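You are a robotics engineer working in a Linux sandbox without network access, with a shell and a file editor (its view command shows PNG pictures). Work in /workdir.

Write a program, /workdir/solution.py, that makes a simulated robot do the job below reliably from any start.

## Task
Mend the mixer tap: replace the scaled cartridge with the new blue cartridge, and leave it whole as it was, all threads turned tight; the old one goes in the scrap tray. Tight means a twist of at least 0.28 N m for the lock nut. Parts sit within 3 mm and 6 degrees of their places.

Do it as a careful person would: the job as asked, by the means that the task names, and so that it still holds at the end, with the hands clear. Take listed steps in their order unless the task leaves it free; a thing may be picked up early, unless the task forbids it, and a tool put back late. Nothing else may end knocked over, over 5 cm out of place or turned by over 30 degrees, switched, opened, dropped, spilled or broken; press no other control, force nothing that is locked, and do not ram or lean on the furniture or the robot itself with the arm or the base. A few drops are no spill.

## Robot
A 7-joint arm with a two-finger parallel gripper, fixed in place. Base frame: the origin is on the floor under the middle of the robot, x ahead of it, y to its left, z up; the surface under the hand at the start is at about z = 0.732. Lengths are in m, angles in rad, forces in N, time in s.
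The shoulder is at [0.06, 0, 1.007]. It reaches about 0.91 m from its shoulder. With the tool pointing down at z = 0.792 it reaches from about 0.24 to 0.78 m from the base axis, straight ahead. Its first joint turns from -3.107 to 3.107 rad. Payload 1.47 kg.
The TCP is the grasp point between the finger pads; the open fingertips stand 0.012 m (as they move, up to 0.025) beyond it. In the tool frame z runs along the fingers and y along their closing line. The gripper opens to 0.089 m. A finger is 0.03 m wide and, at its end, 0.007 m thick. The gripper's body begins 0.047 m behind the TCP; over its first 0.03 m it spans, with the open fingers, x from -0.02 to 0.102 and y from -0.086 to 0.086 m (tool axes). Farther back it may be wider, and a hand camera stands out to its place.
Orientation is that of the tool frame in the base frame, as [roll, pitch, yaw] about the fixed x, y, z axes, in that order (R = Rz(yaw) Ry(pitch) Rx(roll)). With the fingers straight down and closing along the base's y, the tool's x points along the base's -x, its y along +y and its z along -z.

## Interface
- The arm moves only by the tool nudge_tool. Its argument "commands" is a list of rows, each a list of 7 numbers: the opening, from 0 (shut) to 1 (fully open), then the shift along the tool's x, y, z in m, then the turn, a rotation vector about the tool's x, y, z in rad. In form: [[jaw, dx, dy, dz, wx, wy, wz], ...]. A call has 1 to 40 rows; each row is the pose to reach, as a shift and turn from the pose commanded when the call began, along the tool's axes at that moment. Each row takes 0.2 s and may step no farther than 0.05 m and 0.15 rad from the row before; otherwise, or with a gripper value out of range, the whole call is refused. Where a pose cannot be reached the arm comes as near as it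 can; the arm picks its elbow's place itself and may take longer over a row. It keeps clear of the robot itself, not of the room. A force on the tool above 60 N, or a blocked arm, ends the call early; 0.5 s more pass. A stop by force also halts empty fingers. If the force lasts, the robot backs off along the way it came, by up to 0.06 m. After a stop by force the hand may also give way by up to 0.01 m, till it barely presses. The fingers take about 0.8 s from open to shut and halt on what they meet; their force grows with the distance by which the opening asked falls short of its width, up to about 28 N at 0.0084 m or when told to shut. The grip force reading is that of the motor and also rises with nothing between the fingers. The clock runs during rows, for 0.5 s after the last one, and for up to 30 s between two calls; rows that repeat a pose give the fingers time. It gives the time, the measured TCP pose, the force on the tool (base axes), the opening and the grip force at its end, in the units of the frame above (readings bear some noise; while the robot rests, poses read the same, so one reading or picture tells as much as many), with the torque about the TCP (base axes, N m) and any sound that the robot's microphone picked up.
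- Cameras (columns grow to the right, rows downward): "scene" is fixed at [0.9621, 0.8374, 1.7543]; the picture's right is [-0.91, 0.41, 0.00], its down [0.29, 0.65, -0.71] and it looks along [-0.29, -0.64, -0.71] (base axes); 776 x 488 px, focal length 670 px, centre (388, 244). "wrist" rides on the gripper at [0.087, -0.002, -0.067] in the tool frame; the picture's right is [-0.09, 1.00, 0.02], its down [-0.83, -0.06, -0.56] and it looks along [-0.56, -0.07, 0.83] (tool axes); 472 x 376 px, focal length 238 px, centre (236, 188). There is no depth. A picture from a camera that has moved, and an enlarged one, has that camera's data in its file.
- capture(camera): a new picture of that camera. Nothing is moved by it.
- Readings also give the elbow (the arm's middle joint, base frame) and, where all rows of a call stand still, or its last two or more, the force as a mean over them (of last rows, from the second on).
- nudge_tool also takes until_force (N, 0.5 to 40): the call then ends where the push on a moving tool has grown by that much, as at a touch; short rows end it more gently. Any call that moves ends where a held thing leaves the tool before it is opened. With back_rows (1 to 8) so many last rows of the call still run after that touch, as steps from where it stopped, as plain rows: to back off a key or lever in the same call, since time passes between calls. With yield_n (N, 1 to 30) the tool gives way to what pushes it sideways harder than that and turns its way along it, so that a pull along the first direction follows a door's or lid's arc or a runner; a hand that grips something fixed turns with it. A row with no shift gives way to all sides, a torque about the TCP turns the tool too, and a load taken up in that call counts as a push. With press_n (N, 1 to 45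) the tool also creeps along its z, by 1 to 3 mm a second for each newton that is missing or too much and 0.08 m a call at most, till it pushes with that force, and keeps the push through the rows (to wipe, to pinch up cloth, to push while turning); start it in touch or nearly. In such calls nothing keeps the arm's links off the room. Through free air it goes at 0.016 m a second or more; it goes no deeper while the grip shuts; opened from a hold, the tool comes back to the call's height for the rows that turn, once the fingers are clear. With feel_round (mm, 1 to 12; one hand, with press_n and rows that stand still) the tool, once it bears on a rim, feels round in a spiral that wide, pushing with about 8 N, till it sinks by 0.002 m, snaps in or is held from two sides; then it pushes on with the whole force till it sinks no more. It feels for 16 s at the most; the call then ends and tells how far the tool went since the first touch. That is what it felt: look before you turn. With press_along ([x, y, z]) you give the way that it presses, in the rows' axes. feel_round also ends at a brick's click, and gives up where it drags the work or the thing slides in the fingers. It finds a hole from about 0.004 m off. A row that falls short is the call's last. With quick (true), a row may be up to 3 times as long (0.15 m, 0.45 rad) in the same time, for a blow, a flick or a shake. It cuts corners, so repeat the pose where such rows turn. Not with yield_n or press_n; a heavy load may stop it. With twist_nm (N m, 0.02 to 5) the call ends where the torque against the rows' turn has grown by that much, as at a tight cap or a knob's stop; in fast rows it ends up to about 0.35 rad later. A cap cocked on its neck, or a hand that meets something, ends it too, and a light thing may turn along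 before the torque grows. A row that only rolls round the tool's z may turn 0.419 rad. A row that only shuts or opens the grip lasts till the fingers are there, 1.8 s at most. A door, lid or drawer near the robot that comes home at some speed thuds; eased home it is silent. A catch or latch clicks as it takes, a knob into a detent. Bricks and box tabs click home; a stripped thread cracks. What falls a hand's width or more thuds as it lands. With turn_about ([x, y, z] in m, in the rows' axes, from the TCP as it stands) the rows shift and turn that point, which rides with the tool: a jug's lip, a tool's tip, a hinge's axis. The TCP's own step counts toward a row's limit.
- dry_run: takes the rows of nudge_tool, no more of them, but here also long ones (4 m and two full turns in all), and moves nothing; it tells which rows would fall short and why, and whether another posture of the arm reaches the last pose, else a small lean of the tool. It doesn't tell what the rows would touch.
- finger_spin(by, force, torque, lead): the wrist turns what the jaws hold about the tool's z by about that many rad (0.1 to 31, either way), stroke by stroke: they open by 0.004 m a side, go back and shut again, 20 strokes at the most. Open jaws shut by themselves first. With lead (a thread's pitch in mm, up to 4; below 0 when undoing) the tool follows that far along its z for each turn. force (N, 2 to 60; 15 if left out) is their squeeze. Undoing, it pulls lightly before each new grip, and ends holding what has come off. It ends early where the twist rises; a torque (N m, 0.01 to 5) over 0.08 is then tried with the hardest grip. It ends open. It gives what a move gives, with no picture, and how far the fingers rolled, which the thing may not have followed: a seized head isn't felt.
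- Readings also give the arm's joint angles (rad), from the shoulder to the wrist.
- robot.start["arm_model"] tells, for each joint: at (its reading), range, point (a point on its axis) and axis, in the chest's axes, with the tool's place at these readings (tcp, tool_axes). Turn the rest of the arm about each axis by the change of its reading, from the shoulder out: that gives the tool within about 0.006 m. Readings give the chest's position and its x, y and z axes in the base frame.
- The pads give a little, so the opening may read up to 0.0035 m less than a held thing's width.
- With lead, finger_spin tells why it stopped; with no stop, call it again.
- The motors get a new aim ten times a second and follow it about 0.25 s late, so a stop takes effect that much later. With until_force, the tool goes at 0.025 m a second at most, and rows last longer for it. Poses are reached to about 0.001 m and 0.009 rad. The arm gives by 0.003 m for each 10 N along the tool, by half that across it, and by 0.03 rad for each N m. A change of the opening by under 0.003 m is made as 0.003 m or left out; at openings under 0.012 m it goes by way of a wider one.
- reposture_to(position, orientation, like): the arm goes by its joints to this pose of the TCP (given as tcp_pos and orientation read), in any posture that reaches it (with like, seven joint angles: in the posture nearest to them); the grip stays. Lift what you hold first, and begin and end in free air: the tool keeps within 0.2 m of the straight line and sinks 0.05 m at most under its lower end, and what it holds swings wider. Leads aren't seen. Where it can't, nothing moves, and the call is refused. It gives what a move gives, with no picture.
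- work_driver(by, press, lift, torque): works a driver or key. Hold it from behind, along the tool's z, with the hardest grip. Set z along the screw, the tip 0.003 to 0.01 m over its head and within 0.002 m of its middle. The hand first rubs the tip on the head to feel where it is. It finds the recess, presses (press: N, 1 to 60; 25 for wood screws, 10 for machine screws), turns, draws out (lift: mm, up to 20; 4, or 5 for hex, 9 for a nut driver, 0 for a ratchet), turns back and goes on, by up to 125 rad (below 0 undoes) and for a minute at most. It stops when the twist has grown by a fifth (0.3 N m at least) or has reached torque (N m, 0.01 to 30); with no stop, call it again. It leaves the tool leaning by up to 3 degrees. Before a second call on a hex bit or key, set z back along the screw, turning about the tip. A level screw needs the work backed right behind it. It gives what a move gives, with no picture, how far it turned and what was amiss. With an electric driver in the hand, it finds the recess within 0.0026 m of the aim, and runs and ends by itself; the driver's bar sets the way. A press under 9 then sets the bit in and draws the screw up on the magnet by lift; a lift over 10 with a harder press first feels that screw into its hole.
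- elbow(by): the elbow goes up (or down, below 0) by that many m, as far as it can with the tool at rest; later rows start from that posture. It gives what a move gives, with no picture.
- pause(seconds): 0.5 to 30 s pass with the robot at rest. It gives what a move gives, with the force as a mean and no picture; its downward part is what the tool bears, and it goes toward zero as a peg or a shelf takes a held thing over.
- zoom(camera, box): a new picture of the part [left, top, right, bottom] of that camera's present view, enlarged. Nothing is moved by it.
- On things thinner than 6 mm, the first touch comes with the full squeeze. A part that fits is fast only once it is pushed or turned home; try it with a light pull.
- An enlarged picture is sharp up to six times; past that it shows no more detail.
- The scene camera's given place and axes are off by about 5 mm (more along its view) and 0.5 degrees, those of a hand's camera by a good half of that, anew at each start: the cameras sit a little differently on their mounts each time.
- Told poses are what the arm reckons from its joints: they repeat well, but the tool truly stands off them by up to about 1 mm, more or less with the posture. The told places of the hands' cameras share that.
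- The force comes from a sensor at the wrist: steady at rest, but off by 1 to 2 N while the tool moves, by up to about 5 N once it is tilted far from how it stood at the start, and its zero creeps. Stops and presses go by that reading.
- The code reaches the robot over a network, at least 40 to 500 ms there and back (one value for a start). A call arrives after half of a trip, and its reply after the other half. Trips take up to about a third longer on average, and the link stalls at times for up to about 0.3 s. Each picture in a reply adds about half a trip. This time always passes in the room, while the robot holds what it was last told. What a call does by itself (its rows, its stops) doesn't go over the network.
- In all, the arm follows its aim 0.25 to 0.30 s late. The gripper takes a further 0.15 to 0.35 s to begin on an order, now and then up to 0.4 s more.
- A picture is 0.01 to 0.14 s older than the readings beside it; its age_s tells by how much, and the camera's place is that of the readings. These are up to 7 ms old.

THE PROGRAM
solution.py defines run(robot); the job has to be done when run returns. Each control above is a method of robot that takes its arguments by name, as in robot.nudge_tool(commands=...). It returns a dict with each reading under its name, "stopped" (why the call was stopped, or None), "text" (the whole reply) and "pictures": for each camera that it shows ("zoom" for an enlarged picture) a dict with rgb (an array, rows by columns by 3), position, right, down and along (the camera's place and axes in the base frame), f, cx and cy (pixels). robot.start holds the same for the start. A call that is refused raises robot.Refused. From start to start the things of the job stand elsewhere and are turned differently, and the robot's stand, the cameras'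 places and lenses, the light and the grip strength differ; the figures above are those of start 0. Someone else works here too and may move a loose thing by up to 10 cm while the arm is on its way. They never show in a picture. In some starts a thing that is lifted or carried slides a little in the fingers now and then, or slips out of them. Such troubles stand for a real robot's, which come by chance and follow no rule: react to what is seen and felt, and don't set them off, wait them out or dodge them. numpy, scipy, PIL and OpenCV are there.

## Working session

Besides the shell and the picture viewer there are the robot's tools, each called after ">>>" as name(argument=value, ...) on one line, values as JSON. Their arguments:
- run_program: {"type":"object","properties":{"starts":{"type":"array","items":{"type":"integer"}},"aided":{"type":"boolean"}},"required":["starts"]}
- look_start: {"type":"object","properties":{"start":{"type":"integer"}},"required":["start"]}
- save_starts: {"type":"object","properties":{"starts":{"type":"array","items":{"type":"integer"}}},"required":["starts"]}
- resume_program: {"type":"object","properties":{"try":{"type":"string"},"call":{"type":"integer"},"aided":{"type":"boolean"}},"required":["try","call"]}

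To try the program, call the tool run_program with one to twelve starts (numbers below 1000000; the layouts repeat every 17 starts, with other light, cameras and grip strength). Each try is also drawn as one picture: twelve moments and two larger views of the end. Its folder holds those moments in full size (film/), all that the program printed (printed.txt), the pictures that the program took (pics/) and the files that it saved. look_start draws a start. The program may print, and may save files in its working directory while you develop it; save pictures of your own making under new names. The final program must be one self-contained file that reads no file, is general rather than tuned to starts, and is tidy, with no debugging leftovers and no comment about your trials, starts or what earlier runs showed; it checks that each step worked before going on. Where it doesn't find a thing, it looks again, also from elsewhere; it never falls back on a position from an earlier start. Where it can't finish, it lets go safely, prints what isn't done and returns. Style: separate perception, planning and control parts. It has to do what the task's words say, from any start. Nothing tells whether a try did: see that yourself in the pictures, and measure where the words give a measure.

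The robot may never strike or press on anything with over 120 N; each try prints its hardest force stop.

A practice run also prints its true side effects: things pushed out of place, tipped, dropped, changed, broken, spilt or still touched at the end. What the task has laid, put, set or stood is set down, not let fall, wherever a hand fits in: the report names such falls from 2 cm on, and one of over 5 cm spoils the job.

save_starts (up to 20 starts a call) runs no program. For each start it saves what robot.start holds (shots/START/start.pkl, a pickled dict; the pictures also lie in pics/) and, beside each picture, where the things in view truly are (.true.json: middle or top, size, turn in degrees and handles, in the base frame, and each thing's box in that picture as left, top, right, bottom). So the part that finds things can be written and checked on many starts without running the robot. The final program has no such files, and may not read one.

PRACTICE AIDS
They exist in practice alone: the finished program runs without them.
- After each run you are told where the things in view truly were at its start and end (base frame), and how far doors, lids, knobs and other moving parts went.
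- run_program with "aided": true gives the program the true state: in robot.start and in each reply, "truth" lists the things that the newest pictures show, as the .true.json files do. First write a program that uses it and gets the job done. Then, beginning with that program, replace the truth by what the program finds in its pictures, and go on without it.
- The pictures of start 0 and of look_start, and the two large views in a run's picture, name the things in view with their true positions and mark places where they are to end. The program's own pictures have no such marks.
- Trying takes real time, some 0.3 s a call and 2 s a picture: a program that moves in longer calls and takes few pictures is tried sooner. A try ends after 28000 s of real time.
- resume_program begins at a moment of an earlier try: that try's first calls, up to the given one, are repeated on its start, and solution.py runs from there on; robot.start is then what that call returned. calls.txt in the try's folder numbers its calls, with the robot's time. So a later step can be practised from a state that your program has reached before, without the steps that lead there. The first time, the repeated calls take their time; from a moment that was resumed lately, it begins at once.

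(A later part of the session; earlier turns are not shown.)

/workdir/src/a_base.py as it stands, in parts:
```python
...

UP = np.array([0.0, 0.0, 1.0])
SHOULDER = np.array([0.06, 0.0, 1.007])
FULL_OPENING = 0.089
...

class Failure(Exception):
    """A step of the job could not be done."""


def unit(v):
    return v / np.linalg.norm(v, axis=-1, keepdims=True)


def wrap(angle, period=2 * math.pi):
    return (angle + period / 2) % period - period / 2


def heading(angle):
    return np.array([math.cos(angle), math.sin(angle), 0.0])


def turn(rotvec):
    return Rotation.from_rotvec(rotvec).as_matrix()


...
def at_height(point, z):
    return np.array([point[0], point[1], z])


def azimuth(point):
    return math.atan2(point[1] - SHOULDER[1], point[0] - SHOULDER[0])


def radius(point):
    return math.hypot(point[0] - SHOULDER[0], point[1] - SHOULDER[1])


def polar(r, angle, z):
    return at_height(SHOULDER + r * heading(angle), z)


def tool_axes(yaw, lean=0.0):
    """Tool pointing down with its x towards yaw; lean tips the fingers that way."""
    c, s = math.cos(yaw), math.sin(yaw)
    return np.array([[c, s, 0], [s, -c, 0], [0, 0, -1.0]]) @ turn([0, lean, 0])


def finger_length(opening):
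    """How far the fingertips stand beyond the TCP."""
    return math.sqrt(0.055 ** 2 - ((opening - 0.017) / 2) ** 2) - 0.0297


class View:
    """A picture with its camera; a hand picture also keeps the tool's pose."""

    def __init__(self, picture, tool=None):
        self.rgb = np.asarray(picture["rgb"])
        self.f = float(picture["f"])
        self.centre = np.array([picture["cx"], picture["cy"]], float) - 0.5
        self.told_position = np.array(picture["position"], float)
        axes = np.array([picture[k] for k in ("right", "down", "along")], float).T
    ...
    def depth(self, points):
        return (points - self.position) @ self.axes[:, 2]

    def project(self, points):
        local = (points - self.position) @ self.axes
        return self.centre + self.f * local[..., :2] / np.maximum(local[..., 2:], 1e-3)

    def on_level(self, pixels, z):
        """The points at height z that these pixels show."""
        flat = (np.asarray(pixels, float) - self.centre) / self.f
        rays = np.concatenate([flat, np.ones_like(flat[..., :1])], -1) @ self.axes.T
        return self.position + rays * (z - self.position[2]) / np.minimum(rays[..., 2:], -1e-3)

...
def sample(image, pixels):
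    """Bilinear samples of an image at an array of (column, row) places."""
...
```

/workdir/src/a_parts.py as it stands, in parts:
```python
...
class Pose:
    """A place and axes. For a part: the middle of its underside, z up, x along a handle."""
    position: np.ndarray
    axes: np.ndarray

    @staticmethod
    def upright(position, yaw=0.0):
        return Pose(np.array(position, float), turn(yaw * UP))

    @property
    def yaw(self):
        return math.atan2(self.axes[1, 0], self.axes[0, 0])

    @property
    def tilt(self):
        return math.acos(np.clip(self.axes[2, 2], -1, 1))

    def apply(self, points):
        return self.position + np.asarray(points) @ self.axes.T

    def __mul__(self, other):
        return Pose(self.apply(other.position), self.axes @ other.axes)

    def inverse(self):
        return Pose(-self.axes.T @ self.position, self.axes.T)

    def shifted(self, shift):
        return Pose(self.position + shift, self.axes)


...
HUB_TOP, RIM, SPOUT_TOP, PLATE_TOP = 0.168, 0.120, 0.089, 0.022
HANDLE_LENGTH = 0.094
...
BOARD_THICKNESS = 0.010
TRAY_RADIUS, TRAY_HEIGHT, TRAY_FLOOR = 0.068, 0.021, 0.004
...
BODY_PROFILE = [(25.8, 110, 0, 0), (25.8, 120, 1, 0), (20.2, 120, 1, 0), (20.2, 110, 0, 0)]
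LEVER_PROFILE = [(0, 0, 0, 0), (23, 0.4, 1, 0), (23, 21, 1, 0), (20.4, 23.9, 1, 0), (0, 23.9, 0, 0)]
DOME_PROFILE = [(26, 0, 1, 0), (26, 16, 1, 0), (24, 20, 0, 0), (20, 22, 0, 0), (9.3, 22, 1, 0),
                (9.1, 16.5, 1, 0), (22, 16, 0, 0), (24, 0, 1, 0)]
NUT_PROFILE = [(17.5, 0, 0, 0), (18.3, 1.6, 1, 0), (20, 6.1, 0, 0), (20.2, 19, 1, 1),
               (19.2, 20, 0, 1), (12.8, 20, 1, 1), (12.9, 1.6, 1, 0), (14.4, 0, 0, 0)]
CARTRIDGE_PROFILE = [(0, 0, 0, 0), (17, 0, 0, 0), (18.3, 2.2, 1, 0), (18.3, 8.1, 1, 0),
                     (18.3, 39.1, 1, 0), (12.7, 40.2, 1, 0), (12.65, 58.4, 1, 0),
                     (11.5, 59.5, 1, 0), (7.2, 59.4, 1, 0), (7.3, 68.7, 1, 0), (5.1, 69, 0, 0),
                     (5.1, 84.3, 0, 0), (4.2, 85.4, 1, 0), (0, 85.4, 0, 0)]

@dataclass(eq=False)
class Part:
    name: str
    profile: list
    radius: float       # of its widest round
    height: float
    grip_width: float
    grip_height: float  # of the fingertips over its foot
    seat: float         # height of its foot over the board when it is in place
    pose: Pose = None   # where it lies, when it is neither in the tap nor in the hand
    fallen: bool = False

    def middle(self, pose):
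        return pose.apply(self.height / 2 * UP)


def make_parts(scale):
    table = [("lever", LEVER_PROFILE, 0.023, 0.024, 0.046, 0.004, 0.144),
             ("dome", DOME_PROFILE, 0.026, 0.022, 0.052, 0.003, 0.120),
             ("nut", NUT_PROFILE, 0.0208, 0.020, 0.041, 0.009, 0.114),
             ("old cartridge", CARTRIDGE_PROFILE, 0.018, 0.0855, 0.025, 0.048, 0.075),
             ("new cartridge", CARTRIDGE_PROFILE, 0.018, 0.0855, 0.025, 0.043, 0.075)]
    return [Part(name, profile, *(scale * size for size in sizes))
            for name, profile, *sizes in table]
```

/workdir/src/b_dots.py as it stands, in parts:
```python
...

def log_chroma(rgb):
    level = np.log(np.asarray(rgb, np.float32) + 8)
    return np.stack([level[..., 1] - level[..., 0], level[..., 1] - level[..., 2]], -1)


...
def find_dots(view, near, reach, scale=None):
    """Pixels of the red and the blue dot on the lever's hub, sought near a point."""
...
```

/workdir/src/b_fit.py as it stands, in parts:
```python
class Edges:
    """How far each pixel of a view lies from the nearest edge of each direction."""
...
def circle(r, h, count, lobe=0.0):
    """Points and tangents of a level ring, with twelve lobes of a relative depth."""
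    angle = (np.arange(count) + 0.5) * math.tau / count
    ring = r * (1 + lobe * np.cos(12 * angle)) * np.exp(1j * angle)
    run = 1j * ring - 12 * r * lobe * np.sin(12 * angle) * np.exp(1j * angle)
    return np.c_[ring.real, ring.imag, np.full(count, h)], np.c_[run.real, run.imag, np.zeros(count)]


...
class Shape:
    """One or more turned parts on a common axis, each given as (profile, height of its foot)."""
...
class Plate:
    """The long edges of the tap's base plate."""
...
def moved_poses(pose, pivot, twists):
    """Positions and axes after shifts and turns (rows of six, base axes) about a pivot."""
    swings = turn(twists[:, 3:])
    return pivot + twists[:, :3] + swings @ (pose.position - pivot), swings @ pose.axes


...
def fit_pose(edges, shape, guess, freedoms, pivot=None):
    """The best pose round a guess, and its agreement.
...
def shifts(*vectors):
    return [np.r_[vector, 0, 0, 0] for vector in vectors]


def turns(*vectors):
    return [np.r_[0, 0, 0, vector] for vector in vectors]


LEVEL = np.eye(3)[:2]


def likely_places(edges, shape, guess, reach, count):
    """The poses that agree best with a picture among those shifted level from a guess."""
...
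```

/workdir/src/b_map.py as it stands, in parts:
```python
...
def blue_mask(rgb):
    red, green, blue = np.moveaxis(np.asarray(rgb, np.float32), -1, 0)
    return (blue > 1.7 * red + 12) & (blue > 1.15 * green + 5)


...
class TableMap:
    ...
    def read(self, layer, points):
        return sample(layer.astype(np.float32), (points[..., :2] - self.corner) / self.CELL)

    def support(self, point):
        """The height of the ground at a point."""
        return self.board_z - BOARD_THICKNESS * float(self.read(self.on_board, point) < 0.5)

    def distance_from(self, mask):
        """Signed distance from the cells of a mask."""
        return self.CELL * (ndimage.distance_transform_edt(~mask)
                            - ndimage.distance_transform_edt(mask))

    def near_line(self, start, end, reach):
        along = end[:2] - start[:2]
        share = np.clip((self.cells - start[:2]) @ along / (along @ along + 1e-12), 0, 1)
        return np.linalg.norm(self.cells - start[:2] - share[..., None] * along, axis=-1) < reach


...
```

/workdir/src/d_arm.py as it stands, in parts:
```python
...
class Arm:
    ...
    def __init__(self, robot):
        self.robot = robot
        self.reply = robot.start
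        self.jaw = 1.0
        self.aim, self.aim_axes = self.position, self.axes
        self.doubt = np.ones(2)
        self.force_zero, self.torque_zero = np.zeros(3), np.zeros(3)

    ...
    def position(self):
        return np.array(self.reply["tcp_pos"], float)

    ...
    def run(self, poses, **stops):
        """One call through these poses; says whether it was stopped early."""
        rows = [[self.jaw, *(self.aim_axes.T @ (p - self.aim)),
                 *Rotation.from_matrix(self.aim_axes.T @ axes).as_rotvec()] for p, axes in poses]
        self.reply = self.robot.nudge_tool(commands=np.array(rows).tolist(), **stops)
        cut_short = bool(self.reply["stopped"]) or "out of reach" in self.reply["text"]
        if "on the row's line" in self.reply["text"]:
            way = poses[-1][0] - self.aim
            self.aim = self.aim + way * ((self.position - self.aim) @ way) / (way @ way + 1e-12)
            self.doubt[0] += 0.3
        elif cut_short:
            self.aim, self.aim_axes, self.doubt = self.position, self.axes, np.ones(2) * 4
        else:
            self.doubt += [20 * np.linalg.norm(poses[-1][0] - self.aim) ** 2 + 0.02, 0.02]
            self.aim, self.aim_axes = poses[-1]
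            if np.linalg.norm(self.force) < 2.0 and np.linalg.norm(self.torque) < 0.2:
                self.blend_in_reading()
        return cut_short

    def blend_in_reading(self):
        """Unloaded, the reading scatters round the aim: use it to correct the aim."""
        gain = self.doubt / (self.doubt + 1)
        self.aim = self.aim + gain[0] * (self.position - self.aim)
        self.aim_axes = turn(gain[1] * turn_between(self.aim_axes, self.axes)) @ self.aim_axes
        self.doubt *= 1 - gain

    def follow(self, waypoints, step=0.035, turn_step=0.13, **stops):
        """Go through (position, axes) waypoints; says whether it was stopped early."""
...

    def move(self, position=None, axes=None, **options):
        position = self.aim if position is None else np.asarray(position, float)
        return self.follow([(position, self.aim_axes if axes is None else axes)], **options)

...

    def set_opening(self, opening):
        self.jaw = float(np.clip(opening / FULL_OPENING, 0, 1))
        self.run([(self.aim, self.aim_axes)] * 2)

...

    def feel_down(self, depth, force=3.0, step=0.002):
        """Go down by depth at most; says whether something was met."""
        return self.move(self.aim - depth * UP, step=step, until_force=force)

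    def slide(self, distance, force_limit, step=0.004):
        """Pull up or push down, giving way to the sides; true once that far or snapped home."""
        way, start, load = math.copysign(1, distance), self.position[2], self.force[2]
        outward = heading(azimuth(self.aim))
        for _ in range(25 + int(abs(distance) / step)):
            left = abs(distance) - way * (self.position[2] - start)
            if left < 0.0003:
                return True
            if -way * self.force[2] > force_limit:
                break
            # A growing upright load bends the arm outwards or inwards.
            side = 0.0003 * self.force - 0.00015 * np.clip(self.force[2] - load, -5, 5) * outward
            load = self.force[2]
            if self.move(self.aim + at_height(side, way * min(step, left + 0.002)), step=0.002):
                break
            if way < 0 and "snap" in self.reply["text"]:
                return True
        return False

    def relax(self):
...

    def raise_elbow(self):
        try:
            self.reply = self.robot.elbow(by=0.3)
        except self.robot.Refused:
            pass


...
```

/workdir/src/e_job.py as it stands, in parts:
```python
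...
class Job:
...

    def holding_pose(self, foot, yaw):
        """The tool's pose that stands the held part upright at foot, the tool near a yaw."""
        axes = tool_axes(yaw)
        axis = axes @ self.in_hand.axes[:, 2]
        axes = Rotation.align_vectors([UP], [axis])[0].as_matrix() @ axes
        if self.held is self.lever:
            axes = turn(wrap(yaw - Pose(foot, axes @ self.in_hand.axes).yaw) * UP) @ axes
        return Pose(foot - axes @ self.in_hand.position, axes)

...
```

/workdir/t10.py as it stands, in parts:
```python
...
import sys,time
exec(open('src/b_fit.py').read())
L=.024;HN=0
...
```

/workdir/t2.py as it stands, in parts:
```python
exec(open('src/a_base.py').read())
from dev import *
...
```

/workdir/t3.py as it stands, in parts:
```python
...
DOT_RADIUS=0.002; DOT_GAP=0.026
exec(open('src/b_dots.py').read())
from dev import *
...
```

```bash
cd /workdir && cp -r src src_old && python3 - <<'E'
s=open('src/a_base.py').read()
s=s.replace('''class Failure(Exception):
    """A step of the job could not be done."""
''','''class Failure(Exception):
    """The job cannot be finished."""


class Mishap(Exception):
    """A step went wrong in a way that another attempt may put right."""
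''')
a=s.index('class View:')
view=s[a:]; s=s[:a].rstrip()+'\n'
s=s.replace('''def tool_axes(''','''def facing(point, yaw):
    """The same yaw, counted from the outward heading at a point as the wrist turns."""
    return azimuth(point) + wrap(yaw - azimuth(point))


def tool_axes(''')
s=s.replace('''UP = np.array([0.0, 0.0, 1.0])
''','''LEVEL, UP = np.eye(3)[:2], np.eye(3)[2]
''')
s=s.replace('''def azimuth(point):''','''def apart(first, second):
    """The level distance between two points."""
    return math.hypot(first[0] - second[0], first[1] - second[1])


def azimuth(point):''').replace("return math.hypot(point[0] - SHOULDER[0], point[1] - SHOULDER[1])","return apart(point, SHOULDER)")
open('src/a_base.py','w').write(s)
d=open('src/b_dots.py').read()
d='\n\n'+d.lstrip().replace('def log_chroma',view.rstrip()+'\n\n\ndef log_chroma')
open('src/b_dots.py','w').write(d)
m=open('src/b_map.py').read(); open('src/b_map.py','w').write('\n\n'+m.lstrip())
f=open('src/b_fit.py').read().replace('LEVEL = np.eye(3)[:2]\n\n\n',''); open('src/b_fit.py','w').write(f)
p=open('src/a_parts.py').read()
p=p[:p.index('@dataclass(eq=False)')]+'''@dataclass(eq=False)
class Part:
    name: str
    profile: list
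    radius: float           # of its widest round
    height: float
    grip_width: float
    grip_height: float      # of the fingertips over its foot
    seat: float             # height of its foot over the board when it is in place
    entry: float            # the same, just before it meets the tap
    pose: Pose = None       # None while it is in the hand
    seated: bool = True     # it is in its place in the tap
    astray: bool = False    # it has to be looked for
    turned: float = 0.0     # its yaw on the tap

    def middle(self, pose):
        return pose.apply(self.height / 2 * UP)


class Bench:
    """What is known of the things on the table."""

    def __init__(self, tap, scale, ground):
        self.tap, self.scale, self.ground, self.tray = tap, scale, ground, None
        table = [("lever", LEVER_PROFILE, 0.023, 0.024, 0.046, 0.004, 0.144, 0.166),
                 ("dome", DOME_PROFILE, 0.026, 0.022, 0.052, 0.003, 0.120, 0.145),
                 ("nut", NUT_PROFILE, 0.0208, 0.020, 0.041, 0.009, 0.114, 0.141),
                 ("old cartridge", CARTRIDGE_PROFILE, 0.0183, 0.0855, 0.025, 0.043, 0.075, 0.125),
                 ("new cartridge", CARTRIDGE_PROFILE, 0.0183, 0.0855, 0.025, 0.043, 0.075, 0.125)]
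        self.parts = [Part(name, profile, *(scale * size for size in sizes))
                      for name, profile, *sizes in table]
        self.lever, self.dome, self.nut, self.old, self.new = self.parts
        self.new.seated, self.new.astray = False, True
        self.place_tap(tap)

    def place_tap(self, pose):
        self.tap = pose
        for part in self.stack():
            part.pose = self.seat(part)

    def seat(self, part):
        return self.tap * Pose.upright(part.seat * UP, part.turned)

    def stack(self):
        return [part for part in self.parts if part.seated]

    def level(self, height):
        """The point on the tap's axis at a nominal height over the board."""
        return self.tap.position + height * self.scale * UP

    def on_tap(self, pose):
        return apart(pose.position, self.tap.position) < 0.012

    def others(self, part):
        return [p for p in self.parts if p is not part and p.pose is not None]
'''
open('src/a_parts.py','w').write(p)
E
cat > src/b_find.py <<'E'


def attitudes():
    """Ways in which a part may have come to rest: upright, upside down, tipped, on its side."""
    tilts = [(0.0, 1), (math.pi, 1), (0.5, 6), (math.pi - 0.5, 6), (math.pi / 2, 16)]
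    return [turn(tilt * heading(math.tau * k / count)) for tilt, count in tilts for k in range(count)]


class Finder:
    """Finds the tap and its parts in hand pictures, by their outlines and colours."""

    def __init__(self, bench):
        self.bench = bench
        self.shapes = {part: Shape([(part.profile, 0.0)], bench.scale) for part in bench.parts}

    def with_handle(self, view, pose):
        """The lever's pose turned as its dots tell, or None if they don't show."""
        hub = pose.apply(self.bench.lever.height * UP)
        dots = find_dots(view, hub, 0.005, self.bench.scale)
        if dots is None:
            return None
        rays = view.on_level(dots, hub[2]) - view.position
        red, blue = rays * ((hub - view.position) @ pose.axes[:, 2] / (rays @ pose.axes[:, 2:]))
        across = (red - blue) @ pose.axes
        return pose * Pose.upright(np.zeros(3), math.atan2(across[1], across[0]) + math.pi / 2)

    def fit(self, edges, part, guess, freedoms):
        """A part's pose round a guess, and how well it agrees with the pictures."""
        bench, view = self.bench, edges[0].view
        if part is bench.nut:
            freedoms = freedoms + turns(0.2 * guess.axes[:, 2])
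        pose, score = fit_pose(edges, self.shapes[part], guess, freedoms, part.middle(guess))
        if part is bench.lever:
            turned = (self.with_handle(seen.view, pose) for seen in edges)
            return next(((found, score) for found in turned if found is not None), (pose, 0.0))
        if part.profile is CARTRIDGE_PROFILE:
            body = pose.apply(np.linspace(0.05, 0.55, 12)[:, None] * part.height * UP)
            spots = view.project(body[:, None] + 0.011 * np.vstack([np.eye(3), -np.eye(3)]))
            if (blue_mask(sample(view.rgb, spots)).mean() > 0.2) != (part is bench.new):
                return pose, 0.0
        return pose, score

    def convincing(self, pose, score):
        """The tap hides some of a part that sits on it."""
        return score > (0.3 if self.bench.on_tap(pose) else 0.36)

    def in_hand(self, view, part, guess):
        """The pose in the tool's frame of a part between the fingers, or None."""
        edges, tool = [Edges(view)], Pose(*view.tool)
        x, y, z = tool.axes.T
        best = (None, 0.0)
        for slid, tipped in ((0, 0), (0.006, 0), (0.003, 0.25), (0.003, -0.25), (0.014, 0)):
            start = tool * guess
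            start = Pose(*(a[0] for a in moved_poses(start, part.middle(start),
                                                     np.r_[slid * z, tipped * y][None])))
            freedoms = shifts(0.0025 * x, 0.001 * y, 0.0025 * z) + turns(0.07 * y, 0.015 * x)
            best = max(best, self.fit(edges, part, start, freedoms), key=lambda found: found[1])
            if best[1] > 0.52:
                break
        return tool.inverse() * best[0] if best[1] > 0.3 else None

    def resting(self, view, part):
        """The pose of a part that should lie within millimetres of where it was, or None."""
        guess, freedoms = part.pose, shifts(*0.002 * LEVEL)
        if view.depth(guess.position) < 0.2:
            freedoms += shifts(0.001 * unit(view.position - guess.position)) + turns(*0.015 * LEVEL)
        pose, score = self.fit([Edges(view)], part, guess, freedoms)
        return pose if self.convincing(pose, score) else None

    def candidates(self, view, part, centre, reach):
        """Rough poses at which a part may lie within reach of a point, the likeliest first."""
        bench, edges, shape = self.bench, Edges(view), self.shapes[part]
        ground = at_height(centre, bench.tap.position[2] - BOARD_THICKNESS / 2)
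        guesses = [Pose.upright(at_height(centre, bench.level(top)[2]))
                   for top in (PLATE_TOP, SPOUT_TOP, RIM + 0.01)]
        for axes in attitudes():
            rise = abs(axes[2, 2]) * part.height / 2 + math.hypot(*axes[:2, 2]) * part.radius
            guesses.append(Pose(ground + rise * UP - axes[:, 2] * part.height / 2, axes))
        rough = [found for guess in guesses for found in likely_places(edges, shape, guess, reach, 3)]
        rough = sorted(rough, key=lambda found: -found[1] - 0.08 * (found[0].tilt < 0.1))
        rough = self.distinct(view, part, rough, 3)[:15]
        if apart(centre, bench.tap.position) < reach:
            rough += [(Pose.upright(bench.tap.position + foot * UP), 0.0)
                      for foot in (part.seat + 0.004, part.entry - 0.007)]
        fits = [self.fit([edges], part, pose, shifts(*0.0015 * LEVEL) + turns(*0.12 * np.eye(3))
                         + shifts(0.008 * unit(view.position - pose.position))) for pose, _ in rough]
        fits = sorted((found for found in fits if found[1] > 0.25), key=lambda found: -found[1])
        return [pose for pose, _ in self.distinct(view, part, fits, 1)]

    @staticmethod
    def distinct(view, part, finds, most):
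        """Thin out (pose, score) finds to so many for each place in the picture."""
        kept, rays = [], np.zeros((0, 3))
        for pose, score in finds:
            ray = unit(part.middle(pose) - view.position)
            if (np.linalg.norm(rays - ray, axis=1) < 0.05).sum() < most:
                kept.append((pose, score))
                rays = np.vstack([rays, ray])
        return kept

    def any_way_up(self, views, part, guess):
        """A part's pose from pictures taken from two sides, or None if it isn't there."""
        edges, middle = [Edges(view) for view in views], part.middle(guess)
        freedoms = shifts(*0.003 * LEVEL, 0.007 * UP) + turns(*0.12 * guess.axes.T[:2])
        best = self.fit(edges, part, guess, freedoms)
        middle = part.middle(best[0]) if best[1] > 0.25 else middle
        for axes in attitudes() if best[1] < 0.5 else [best[0].axes, best[0].axes * [1, -1, -1]]:
            start = Pose(middle - axes[:, 2] * part.height / 2, axes)
            freedoms = shifts(*0.002 * LEVEL, 0.005 * UP) + turns(*0.12 * axes.T[:2])
            best = max(best, self.fit(edges, part, start, freedoms), key=lambda found: found[1])
        return best[0] if self.convincing(*best) else None

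    def tap(self, view, reach):
        """The tap's pose within reach of where it was, or None."""
        bench, edges = self.bench, Edges(view)
        stack = [(BODY_PROFILE, 0.0)] + [(part.profile, part.seat) for part in bench.stack()]
        shape = Shape(stack, bench.scale)
        freedoms = shifts(*0.0012 * LEVEL) + turns(0.2 * UP) * (bench.stack()[:1] == [bench.nut])
        axis, score = max((fit_pose([edges], shape, guess, freedoms)
                           for guess, _ in likely_places(edges, shape, bench.tap, reach, 2)),
                          key=lambda found: found[1])
        if score < 0.3:
            return None
        pose = Pose(axis.position, bench.tap.axes)
        freedoms = shifts(0.001 * pose.axes[:, 1]) + turns(0.04 * UP)
        plate, score = max((fit_pose([edges], Plate(bench.scale),
                                     Pose.upright(pose.position, pose.yaw + angle), freedoms)
                            for angle in (0, -0.1, 0.1, -0.2, 0.2)), key=lambda found: found[1])
        return Pose(pose.position, plate.axes) if score > 0.25 else pose
E
cat > src/c_plan.py <<'E'


# ----------------------------------------------------------------------------
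# Planning
# ----------------------------------------------------------------------------

WRIST_REACH = 0.618     # from the shoulder, with the elbow still well over the leaflet
FINGER_GAP = 0.018      # the opening beyond a part's width, coming and going


def hand_points(opening):
    """Points on the outside of the fingers, the gripper's body and the camera (tool frame)."""
    fingers = [[x, side * (opening / 2 + out), z] for x in (-0.015, 0, 0.015) for side in (-1, 1)
               for out, z in ((0, 0.024), (0.007, 0.024), (0.014, 0.008), (0.02, -0.012),
                              (0.036, -0.03), (0.042, -0.047))]
    camera = [[x, y, -0.047] for x in (0.045, 0.075, 0.104) for y in (-0.03, 0, 0.03)]
    body = [at_height(0.05 * heading(angle), z)
            for angle in np.radians(np.arange(0, 360, 45)) for z in (-0.077, -0.16)]
    return np.array(fingers + camera + body)


def wrist_distance(tcp, along):
    """Distance from the shoulder to the wrist, for a tool that points along a direction."""
    flange = tcp - 0.247 * along - SHOULDER
    axial = np.sum(flange * along, -1, keepdims=True)
    return np.hypot(axial[..., 0], np.linalg.norm(flange - axial * along, axis=-1) - 0.076)


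def holding_pose(in_hand, foot, yaw):
    """The tool's pose, near a yaw, that stands a part so held upright at foot."""
    axes = tool_axes(yaw)
    axis = axes @ in_hand.axes[:, 2]
    swing = np.cross(axis, UP)
    axes = turn(swing / np.sinc(math.acos(np.clip(axis[2], -0.999, 1)) / math.pi)) @ axes
    return Pose(foot - axes @ in_hand.position, axes)


class Planner:
    """Chooses spots and tool poses that keep the hand clear of all else."""

    def __init__(self, bench):
        self.bench, ground, tap = bench, bench.ground, bench.tap
        known = (ground.near_line(tap.apply([-0.02, 0, 0]), tap.apply([0.06, 0, 0]), 0.10)
                 | ground.near_line(bench.tray, bench.tray, TRAY_RADIUS + 0.015)
                 | ground.near_line(bench.new.pose.position, bench.new.pose.position, 0.05))
        self.from_unknown = ground.distance_from(~ground.bare & ~known)
        self.from_step = np.abs(ground.distance_from(ground.on_board > 0))

    def obstacles(self, part):
        """All but a part, as upright blocks: (top's middle, yaw, half sizes, rounding)."""
        bench, tap, scale = self.bench, self.bench.tap, self.bench.scale
        yield bench.level(RIM), 0.0, (0, 0), 0.026 * scale
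        for ahead, top, half in ((0.061, SPOUT_TOP, (0.061, 0.014)), (0.022, PLATE_TOP, (0.08, 0.0625))):
            yield tap.apply(scale * np.array([ahead, 0, top])), tap.yaw, scale * np.array(half), 0.0
        yield bench.tray + (TRAY_HEIGHT - TRAY_FLOOR) * UP, 0.0, (0, 0), TRAY_RADIUS
        if part is not bench.old:
            yield bench.tray + bench.old.height * UP, 0.0, (0, 0), bench.old.radius
        for other in bench.others(part):
            foot, head = other.pose.position, other.pose.apply(other.height * UP)
            top = max(foot[2], head[2]) + other.radius * math.sin(other.pose.tilt)
            yield (at_height((foot + head) / 2, top), math.atan2(*(head - foot)[1::-1]),
                   (apart(foot, head) / 2, 0), other.radius)
            if other is bench.lever:
                half = HANDLE_LENGTH * scale / 2
                yield at_height(other.pose.apply([half, 0, 0]), top), other.pose.yaw, (half, 0.01), 0.0

    def clearance(self, points, part):
        """How far each point lies from everything but a part."""
        room = self.bench.ground.read(self.from_unknown, points)
        room = room + 0.3 * (points[..., 2] - self.bench.tap.position[2])
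        for top, yaw, half, rounding in self.obstacles(part):
            local = (points - top) @ turn(yaw * UP)
            beside = np.linalg.norm(np.maximum(np.abs(local[..., :2]) - half, 0), axis=-1)
            room = np.minimum(room, np.maximum(beside - rounding, local[..., 2]))
        return room

    def parking_spot(self, part, in_hand):
        """A free and level spot for a held part, and the tool's yaw there."""
        bench, ground = self.bench, self.bench.ground
        cells = ground.cells[::3, ::3].reshape(-1, 2)
        spots = np.c_[cells, np.full(len(cells), ground.board_z - BOARD_THICKNESS)]
        distance = np.linalg.norm(spots - bench.tap.position, axis=1)
        keep = (distance < 0.48) & (np.linalg.norm(cells - SHOULDER[:2], axis=1) > 0.42)
        keep &= self.clearance(spots, part) > part.radius
        spots, distance = spots[keep], distance[keep]
        foot = circle(1.1 * part.radius, 0.0, 8)[0]
        if part is bench.lever:
            handle = np.sign(in_hand.axes[0, 0]) * HANDLE_LENGTH * bench.scale
            foot = np.vstack([foot] + [[k * handle / 4, y, 0] for k in (2, 3, 4) for y in (-0.01, 0.01)])
        tool = holding_pose(in_hand, np.zeros(3), 0.0)
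        hand = np.vstack([foot, tool.apply(hand_points(2 * part.radius + FINGER_GAP + 0.006))])
        comfort = 0.012 * ground.read(ground.on_board, spots) - 0.05 * distance
        outward = np.arctan2(*(spots - SHOULDER).T[1::-1])
        best_score, best = -np.inf, None
        for offset in np.radians(np.arange(-135, 136, 22.5)) if len(spots) else ():
            swing = turn((outward + offset)[:, None] * UP).transpose(0, 2, 1)
            room = np.minimum(self.clearance(spots[:, None] + hand @ swing, part).min(1),
                              3 * ground.read(self.from_step, spots[:, None] + foot @ swing).min(1) - 0.02)
            reach = wrist_distance(spots + tool.position @ swing, tool.axes[:, 2] @ swing)
            score = np.minimum(room, 0.035) + comfort - 0.001 * abs(offset)
            score[(room < 0.005) | (reach > WRIST_REACH - 0.01)] = -np.inf
            if score.max() > best_score:
                best_score, best = score.max(), (spots[score.argmax()], offset)
        if best is None:
            raise Failure(f"there is no free spot for the {part.name}")
        spot, offset = best
        return at_height(spot, ground.support(spot)), azimuth(spot) + offset

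    def grip_point(self, part, pose, axes):
        """Where the TCP goes to grip a part with the tool so turned."""
        along, axis = axes[:, 2], pose.axes[:, 2]
        askew = np.linalg.norm(np.cross(along, axis))
        tips = pose.apply((part.grip_height + 0.013 * askew + 0.008) * UP) + 0.008 * along
        if self.bench.on_tap(pose):
            tips[2] = max(tips[2], self.bench.level(RIM)[2] + 0.003)
        return tips - finger_length(part.grip_width) * along

    def approach(self, part, pose, shunned=()):
        """The tool's yaw and lean for gripping a part at a pose, away from shunned yaws."""
        outward, axis = azimuth(pose.position), pose.axes[:, 2]
        if part is self.bench.lever:
            yaws = pose.yaw + np.array([0, math.pi])
        elif math.sin(pose.tilt) > 0.2:
            yaws = math.atan2(axis[1], axis[0]) + np.array([0, math.pi])
        else:
            yaws = outward + np.radians(np.arange(-135, 136, 15))
        hand = hand_points(2 * part.radius + FINGER_GAP)
        best_score, best = -np.inf, None
        for yaw in (facing(pose.position, yaw) for yaw in yaws if abs(wrap(yaw - outward)) < 2.8):
            for lean in np.radians(np.arange(-25, 41, 5)):
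                axes = tool_axes(yaw, lean)
                tcp = self.grip_point(part, pose, axes)
                points = Pose(tcp, axes).apply(hand)
                room = self.clearance(points, part).min()
                score = (min(room, 0.02) + 3 * min(room, 0.004) - 0.002 * abs(yaw - outward)
                         - 0.02 * abs(lean) - 0.03 * np.linalg.norm(axes[:, 2] + axis)
                         - 0.01 * sum(abs(wrap(yaw - old, math.pi)) < 0.4 for old in shunned)
                         - 0.012 * (part is self.bench.lever and math.cos(yaw - pose.yaw) < 0))
                if wrist_distance(tcp, axes[:, 2]) < WRIST_REACH and score > best_score:
                    best_score, best = score, (yaw, lean)
        if best is None:
            raise Failure(f"the place of the {part.name} is out of reach")
        return best
E
python3 - <<'E'
s=open('/workdir/src/d_arm.py').read()
s='\n\n'+s.lstrip()
s=s.replace('''        self.jaw = 1.0
''','''        self.jaw, self.gripping = 1.0, False
''')
s=s.replace('''        cut_short = bool(self.reply["stopped"]) or "out of reach" in self.reply["text"]
''','''        cut_short = bool(self.reply["stopped"]) or "out of reach" in self.reply["text"]
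        self.snapped |= "snap" in self.reply["text"]
        if self.gripping and "left the tool" in self.reply["text"]:
            self.reply = self.robot.pause(seconds=1.0)
''').replace('''self.jaw, self.gripping = 1.0, False''','''self.jaw, self.gripping, self.snapped = 1.0, False, False''')
s=s.replace('''                self.blend_in_reading()
        return cut_short
''','''                self.blend_in_reading()
        if self.gripping and self.empty:
            raise Mishap("a part slipped out of the fingers")
        return cut_short
''')
s=s.replace('''    @property
    def force(self):''','''    @property
    def empty(self):
        return self.opening < 0.005

    @property
    def force(self):''')
a=s.index('    def move(self'); b=s.index('    def set_opening')
s=s[:a]+'''    def go(self, waypoints, **pace):
        """Go through waypoints in free air."""
        if self.follow(waypoints, **pace) and np.linalg.norm(waypoints[-1][0] - self.aim) > 0.004:
            raise Mishap("the arm was stopped on its way")

    def move(self, position, axes=None, **pace):
        self.go([(position, self.aim_axes if axes is None else axes)], **pace)

    def sweep(self, position, yaw, lean=0.0):
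        """Move round the shoulder, turning the wrist the way that its joint allows."""
        start = np.array([radius(self.aim), azimuth(self.aim), self.aim[2], self.yaw, self.lean])
        end = np.array([radius(position), start[1] + wrap(azimuth(position) - start[1]),
                        position[2], yaw, lean])
        count = 1 + int(max(abs(end[1] - start[1]) / 0.15, abs(end[3] - start[3]) / 0.5))
        stages = np.linspace(start, end, count + 1)[1:]
        self.go([(within_reach(polar(*s[:3]), tool_axes(*s[3:])), tool_axes(*s[3:])) for s in stages])

'''+s[b:]
s=s.replace('''    def feel_down(self, depth, force=3.0, step=0.002):
        """Go down by depth at most; says whether something was met."""
        return self.move(self.aim - depth * UP, step=step, until_force=force)
''','''    def feel(self, way, force=3.0, step=0.002):
        """Go this way at most; says whether something was met."""
        return self.follow([(self.aim + way, self.aim_axes)], step=step, until_force=force)
''')
s=s.replace('''        outward = heading(azimuth(self.aim))
        for _ in range(25''','''        outward, self.snapped = heading(azimuth(self.aim)), False
        for _ in range(25''')
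s=s.replace('''            if left < 0.0003:
''','''            if left < 0.0003 or self.snapped:
''')
s=s.replace('''            if self.move(self.aim + at_height(side, way * min(step, left + 0.002)), step=0.002):
                break
            if way < 0 and "snap" in self.reply["text"]:
                return True
        return False
''','''            goal = self.aim + at_height(side, way * min(step, left + 0.002))
            if self.follow([(goal, self.aim_axes)], step=0.002):
                break
        return self.snapped
''')
s=s.replace('''    def raise_elbow''','''    def rock(self, pivot, angle):
        """Waggle the tool about its x through a pivot."""
        swings = [turn(side * angle * self.aim_axes[:, 0]) for side in (1, 1, -1, -1) * 9 + (0,)]
        self.run([(pivot + swing @ (self.aim - pivot), swing @ self.aim_axes) for swing in swings])

    def raise_elbow''')
open('/workdir/src/d_arm.py','w').write(s)
s=open('/workdir/src/c_plan.py').read()
s=s.replace('''def holding_pose(''','''def within_reach(tcp, axes):
    """The point itself, or the nearest one towards the shoulder that the arm reaches."""
    while wrist_distance(tcp, axes[:, 2]) > WRIST_REACH + 0.022 and radius(tcp) > 0.3:
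        tcp = tcp - 0.002 * heading(azimuth(tcp))
    return tcp


def holding_pose(''')
open('/workdir/src/c_plan.py','w').write(s)
E
echo "a_base.py a_parts.py b_dots.py b_map.py b_fit.py b_find.py c_plan.py d_arm.py e_job.py" > src/order.txt
```

```text
(no output)
```

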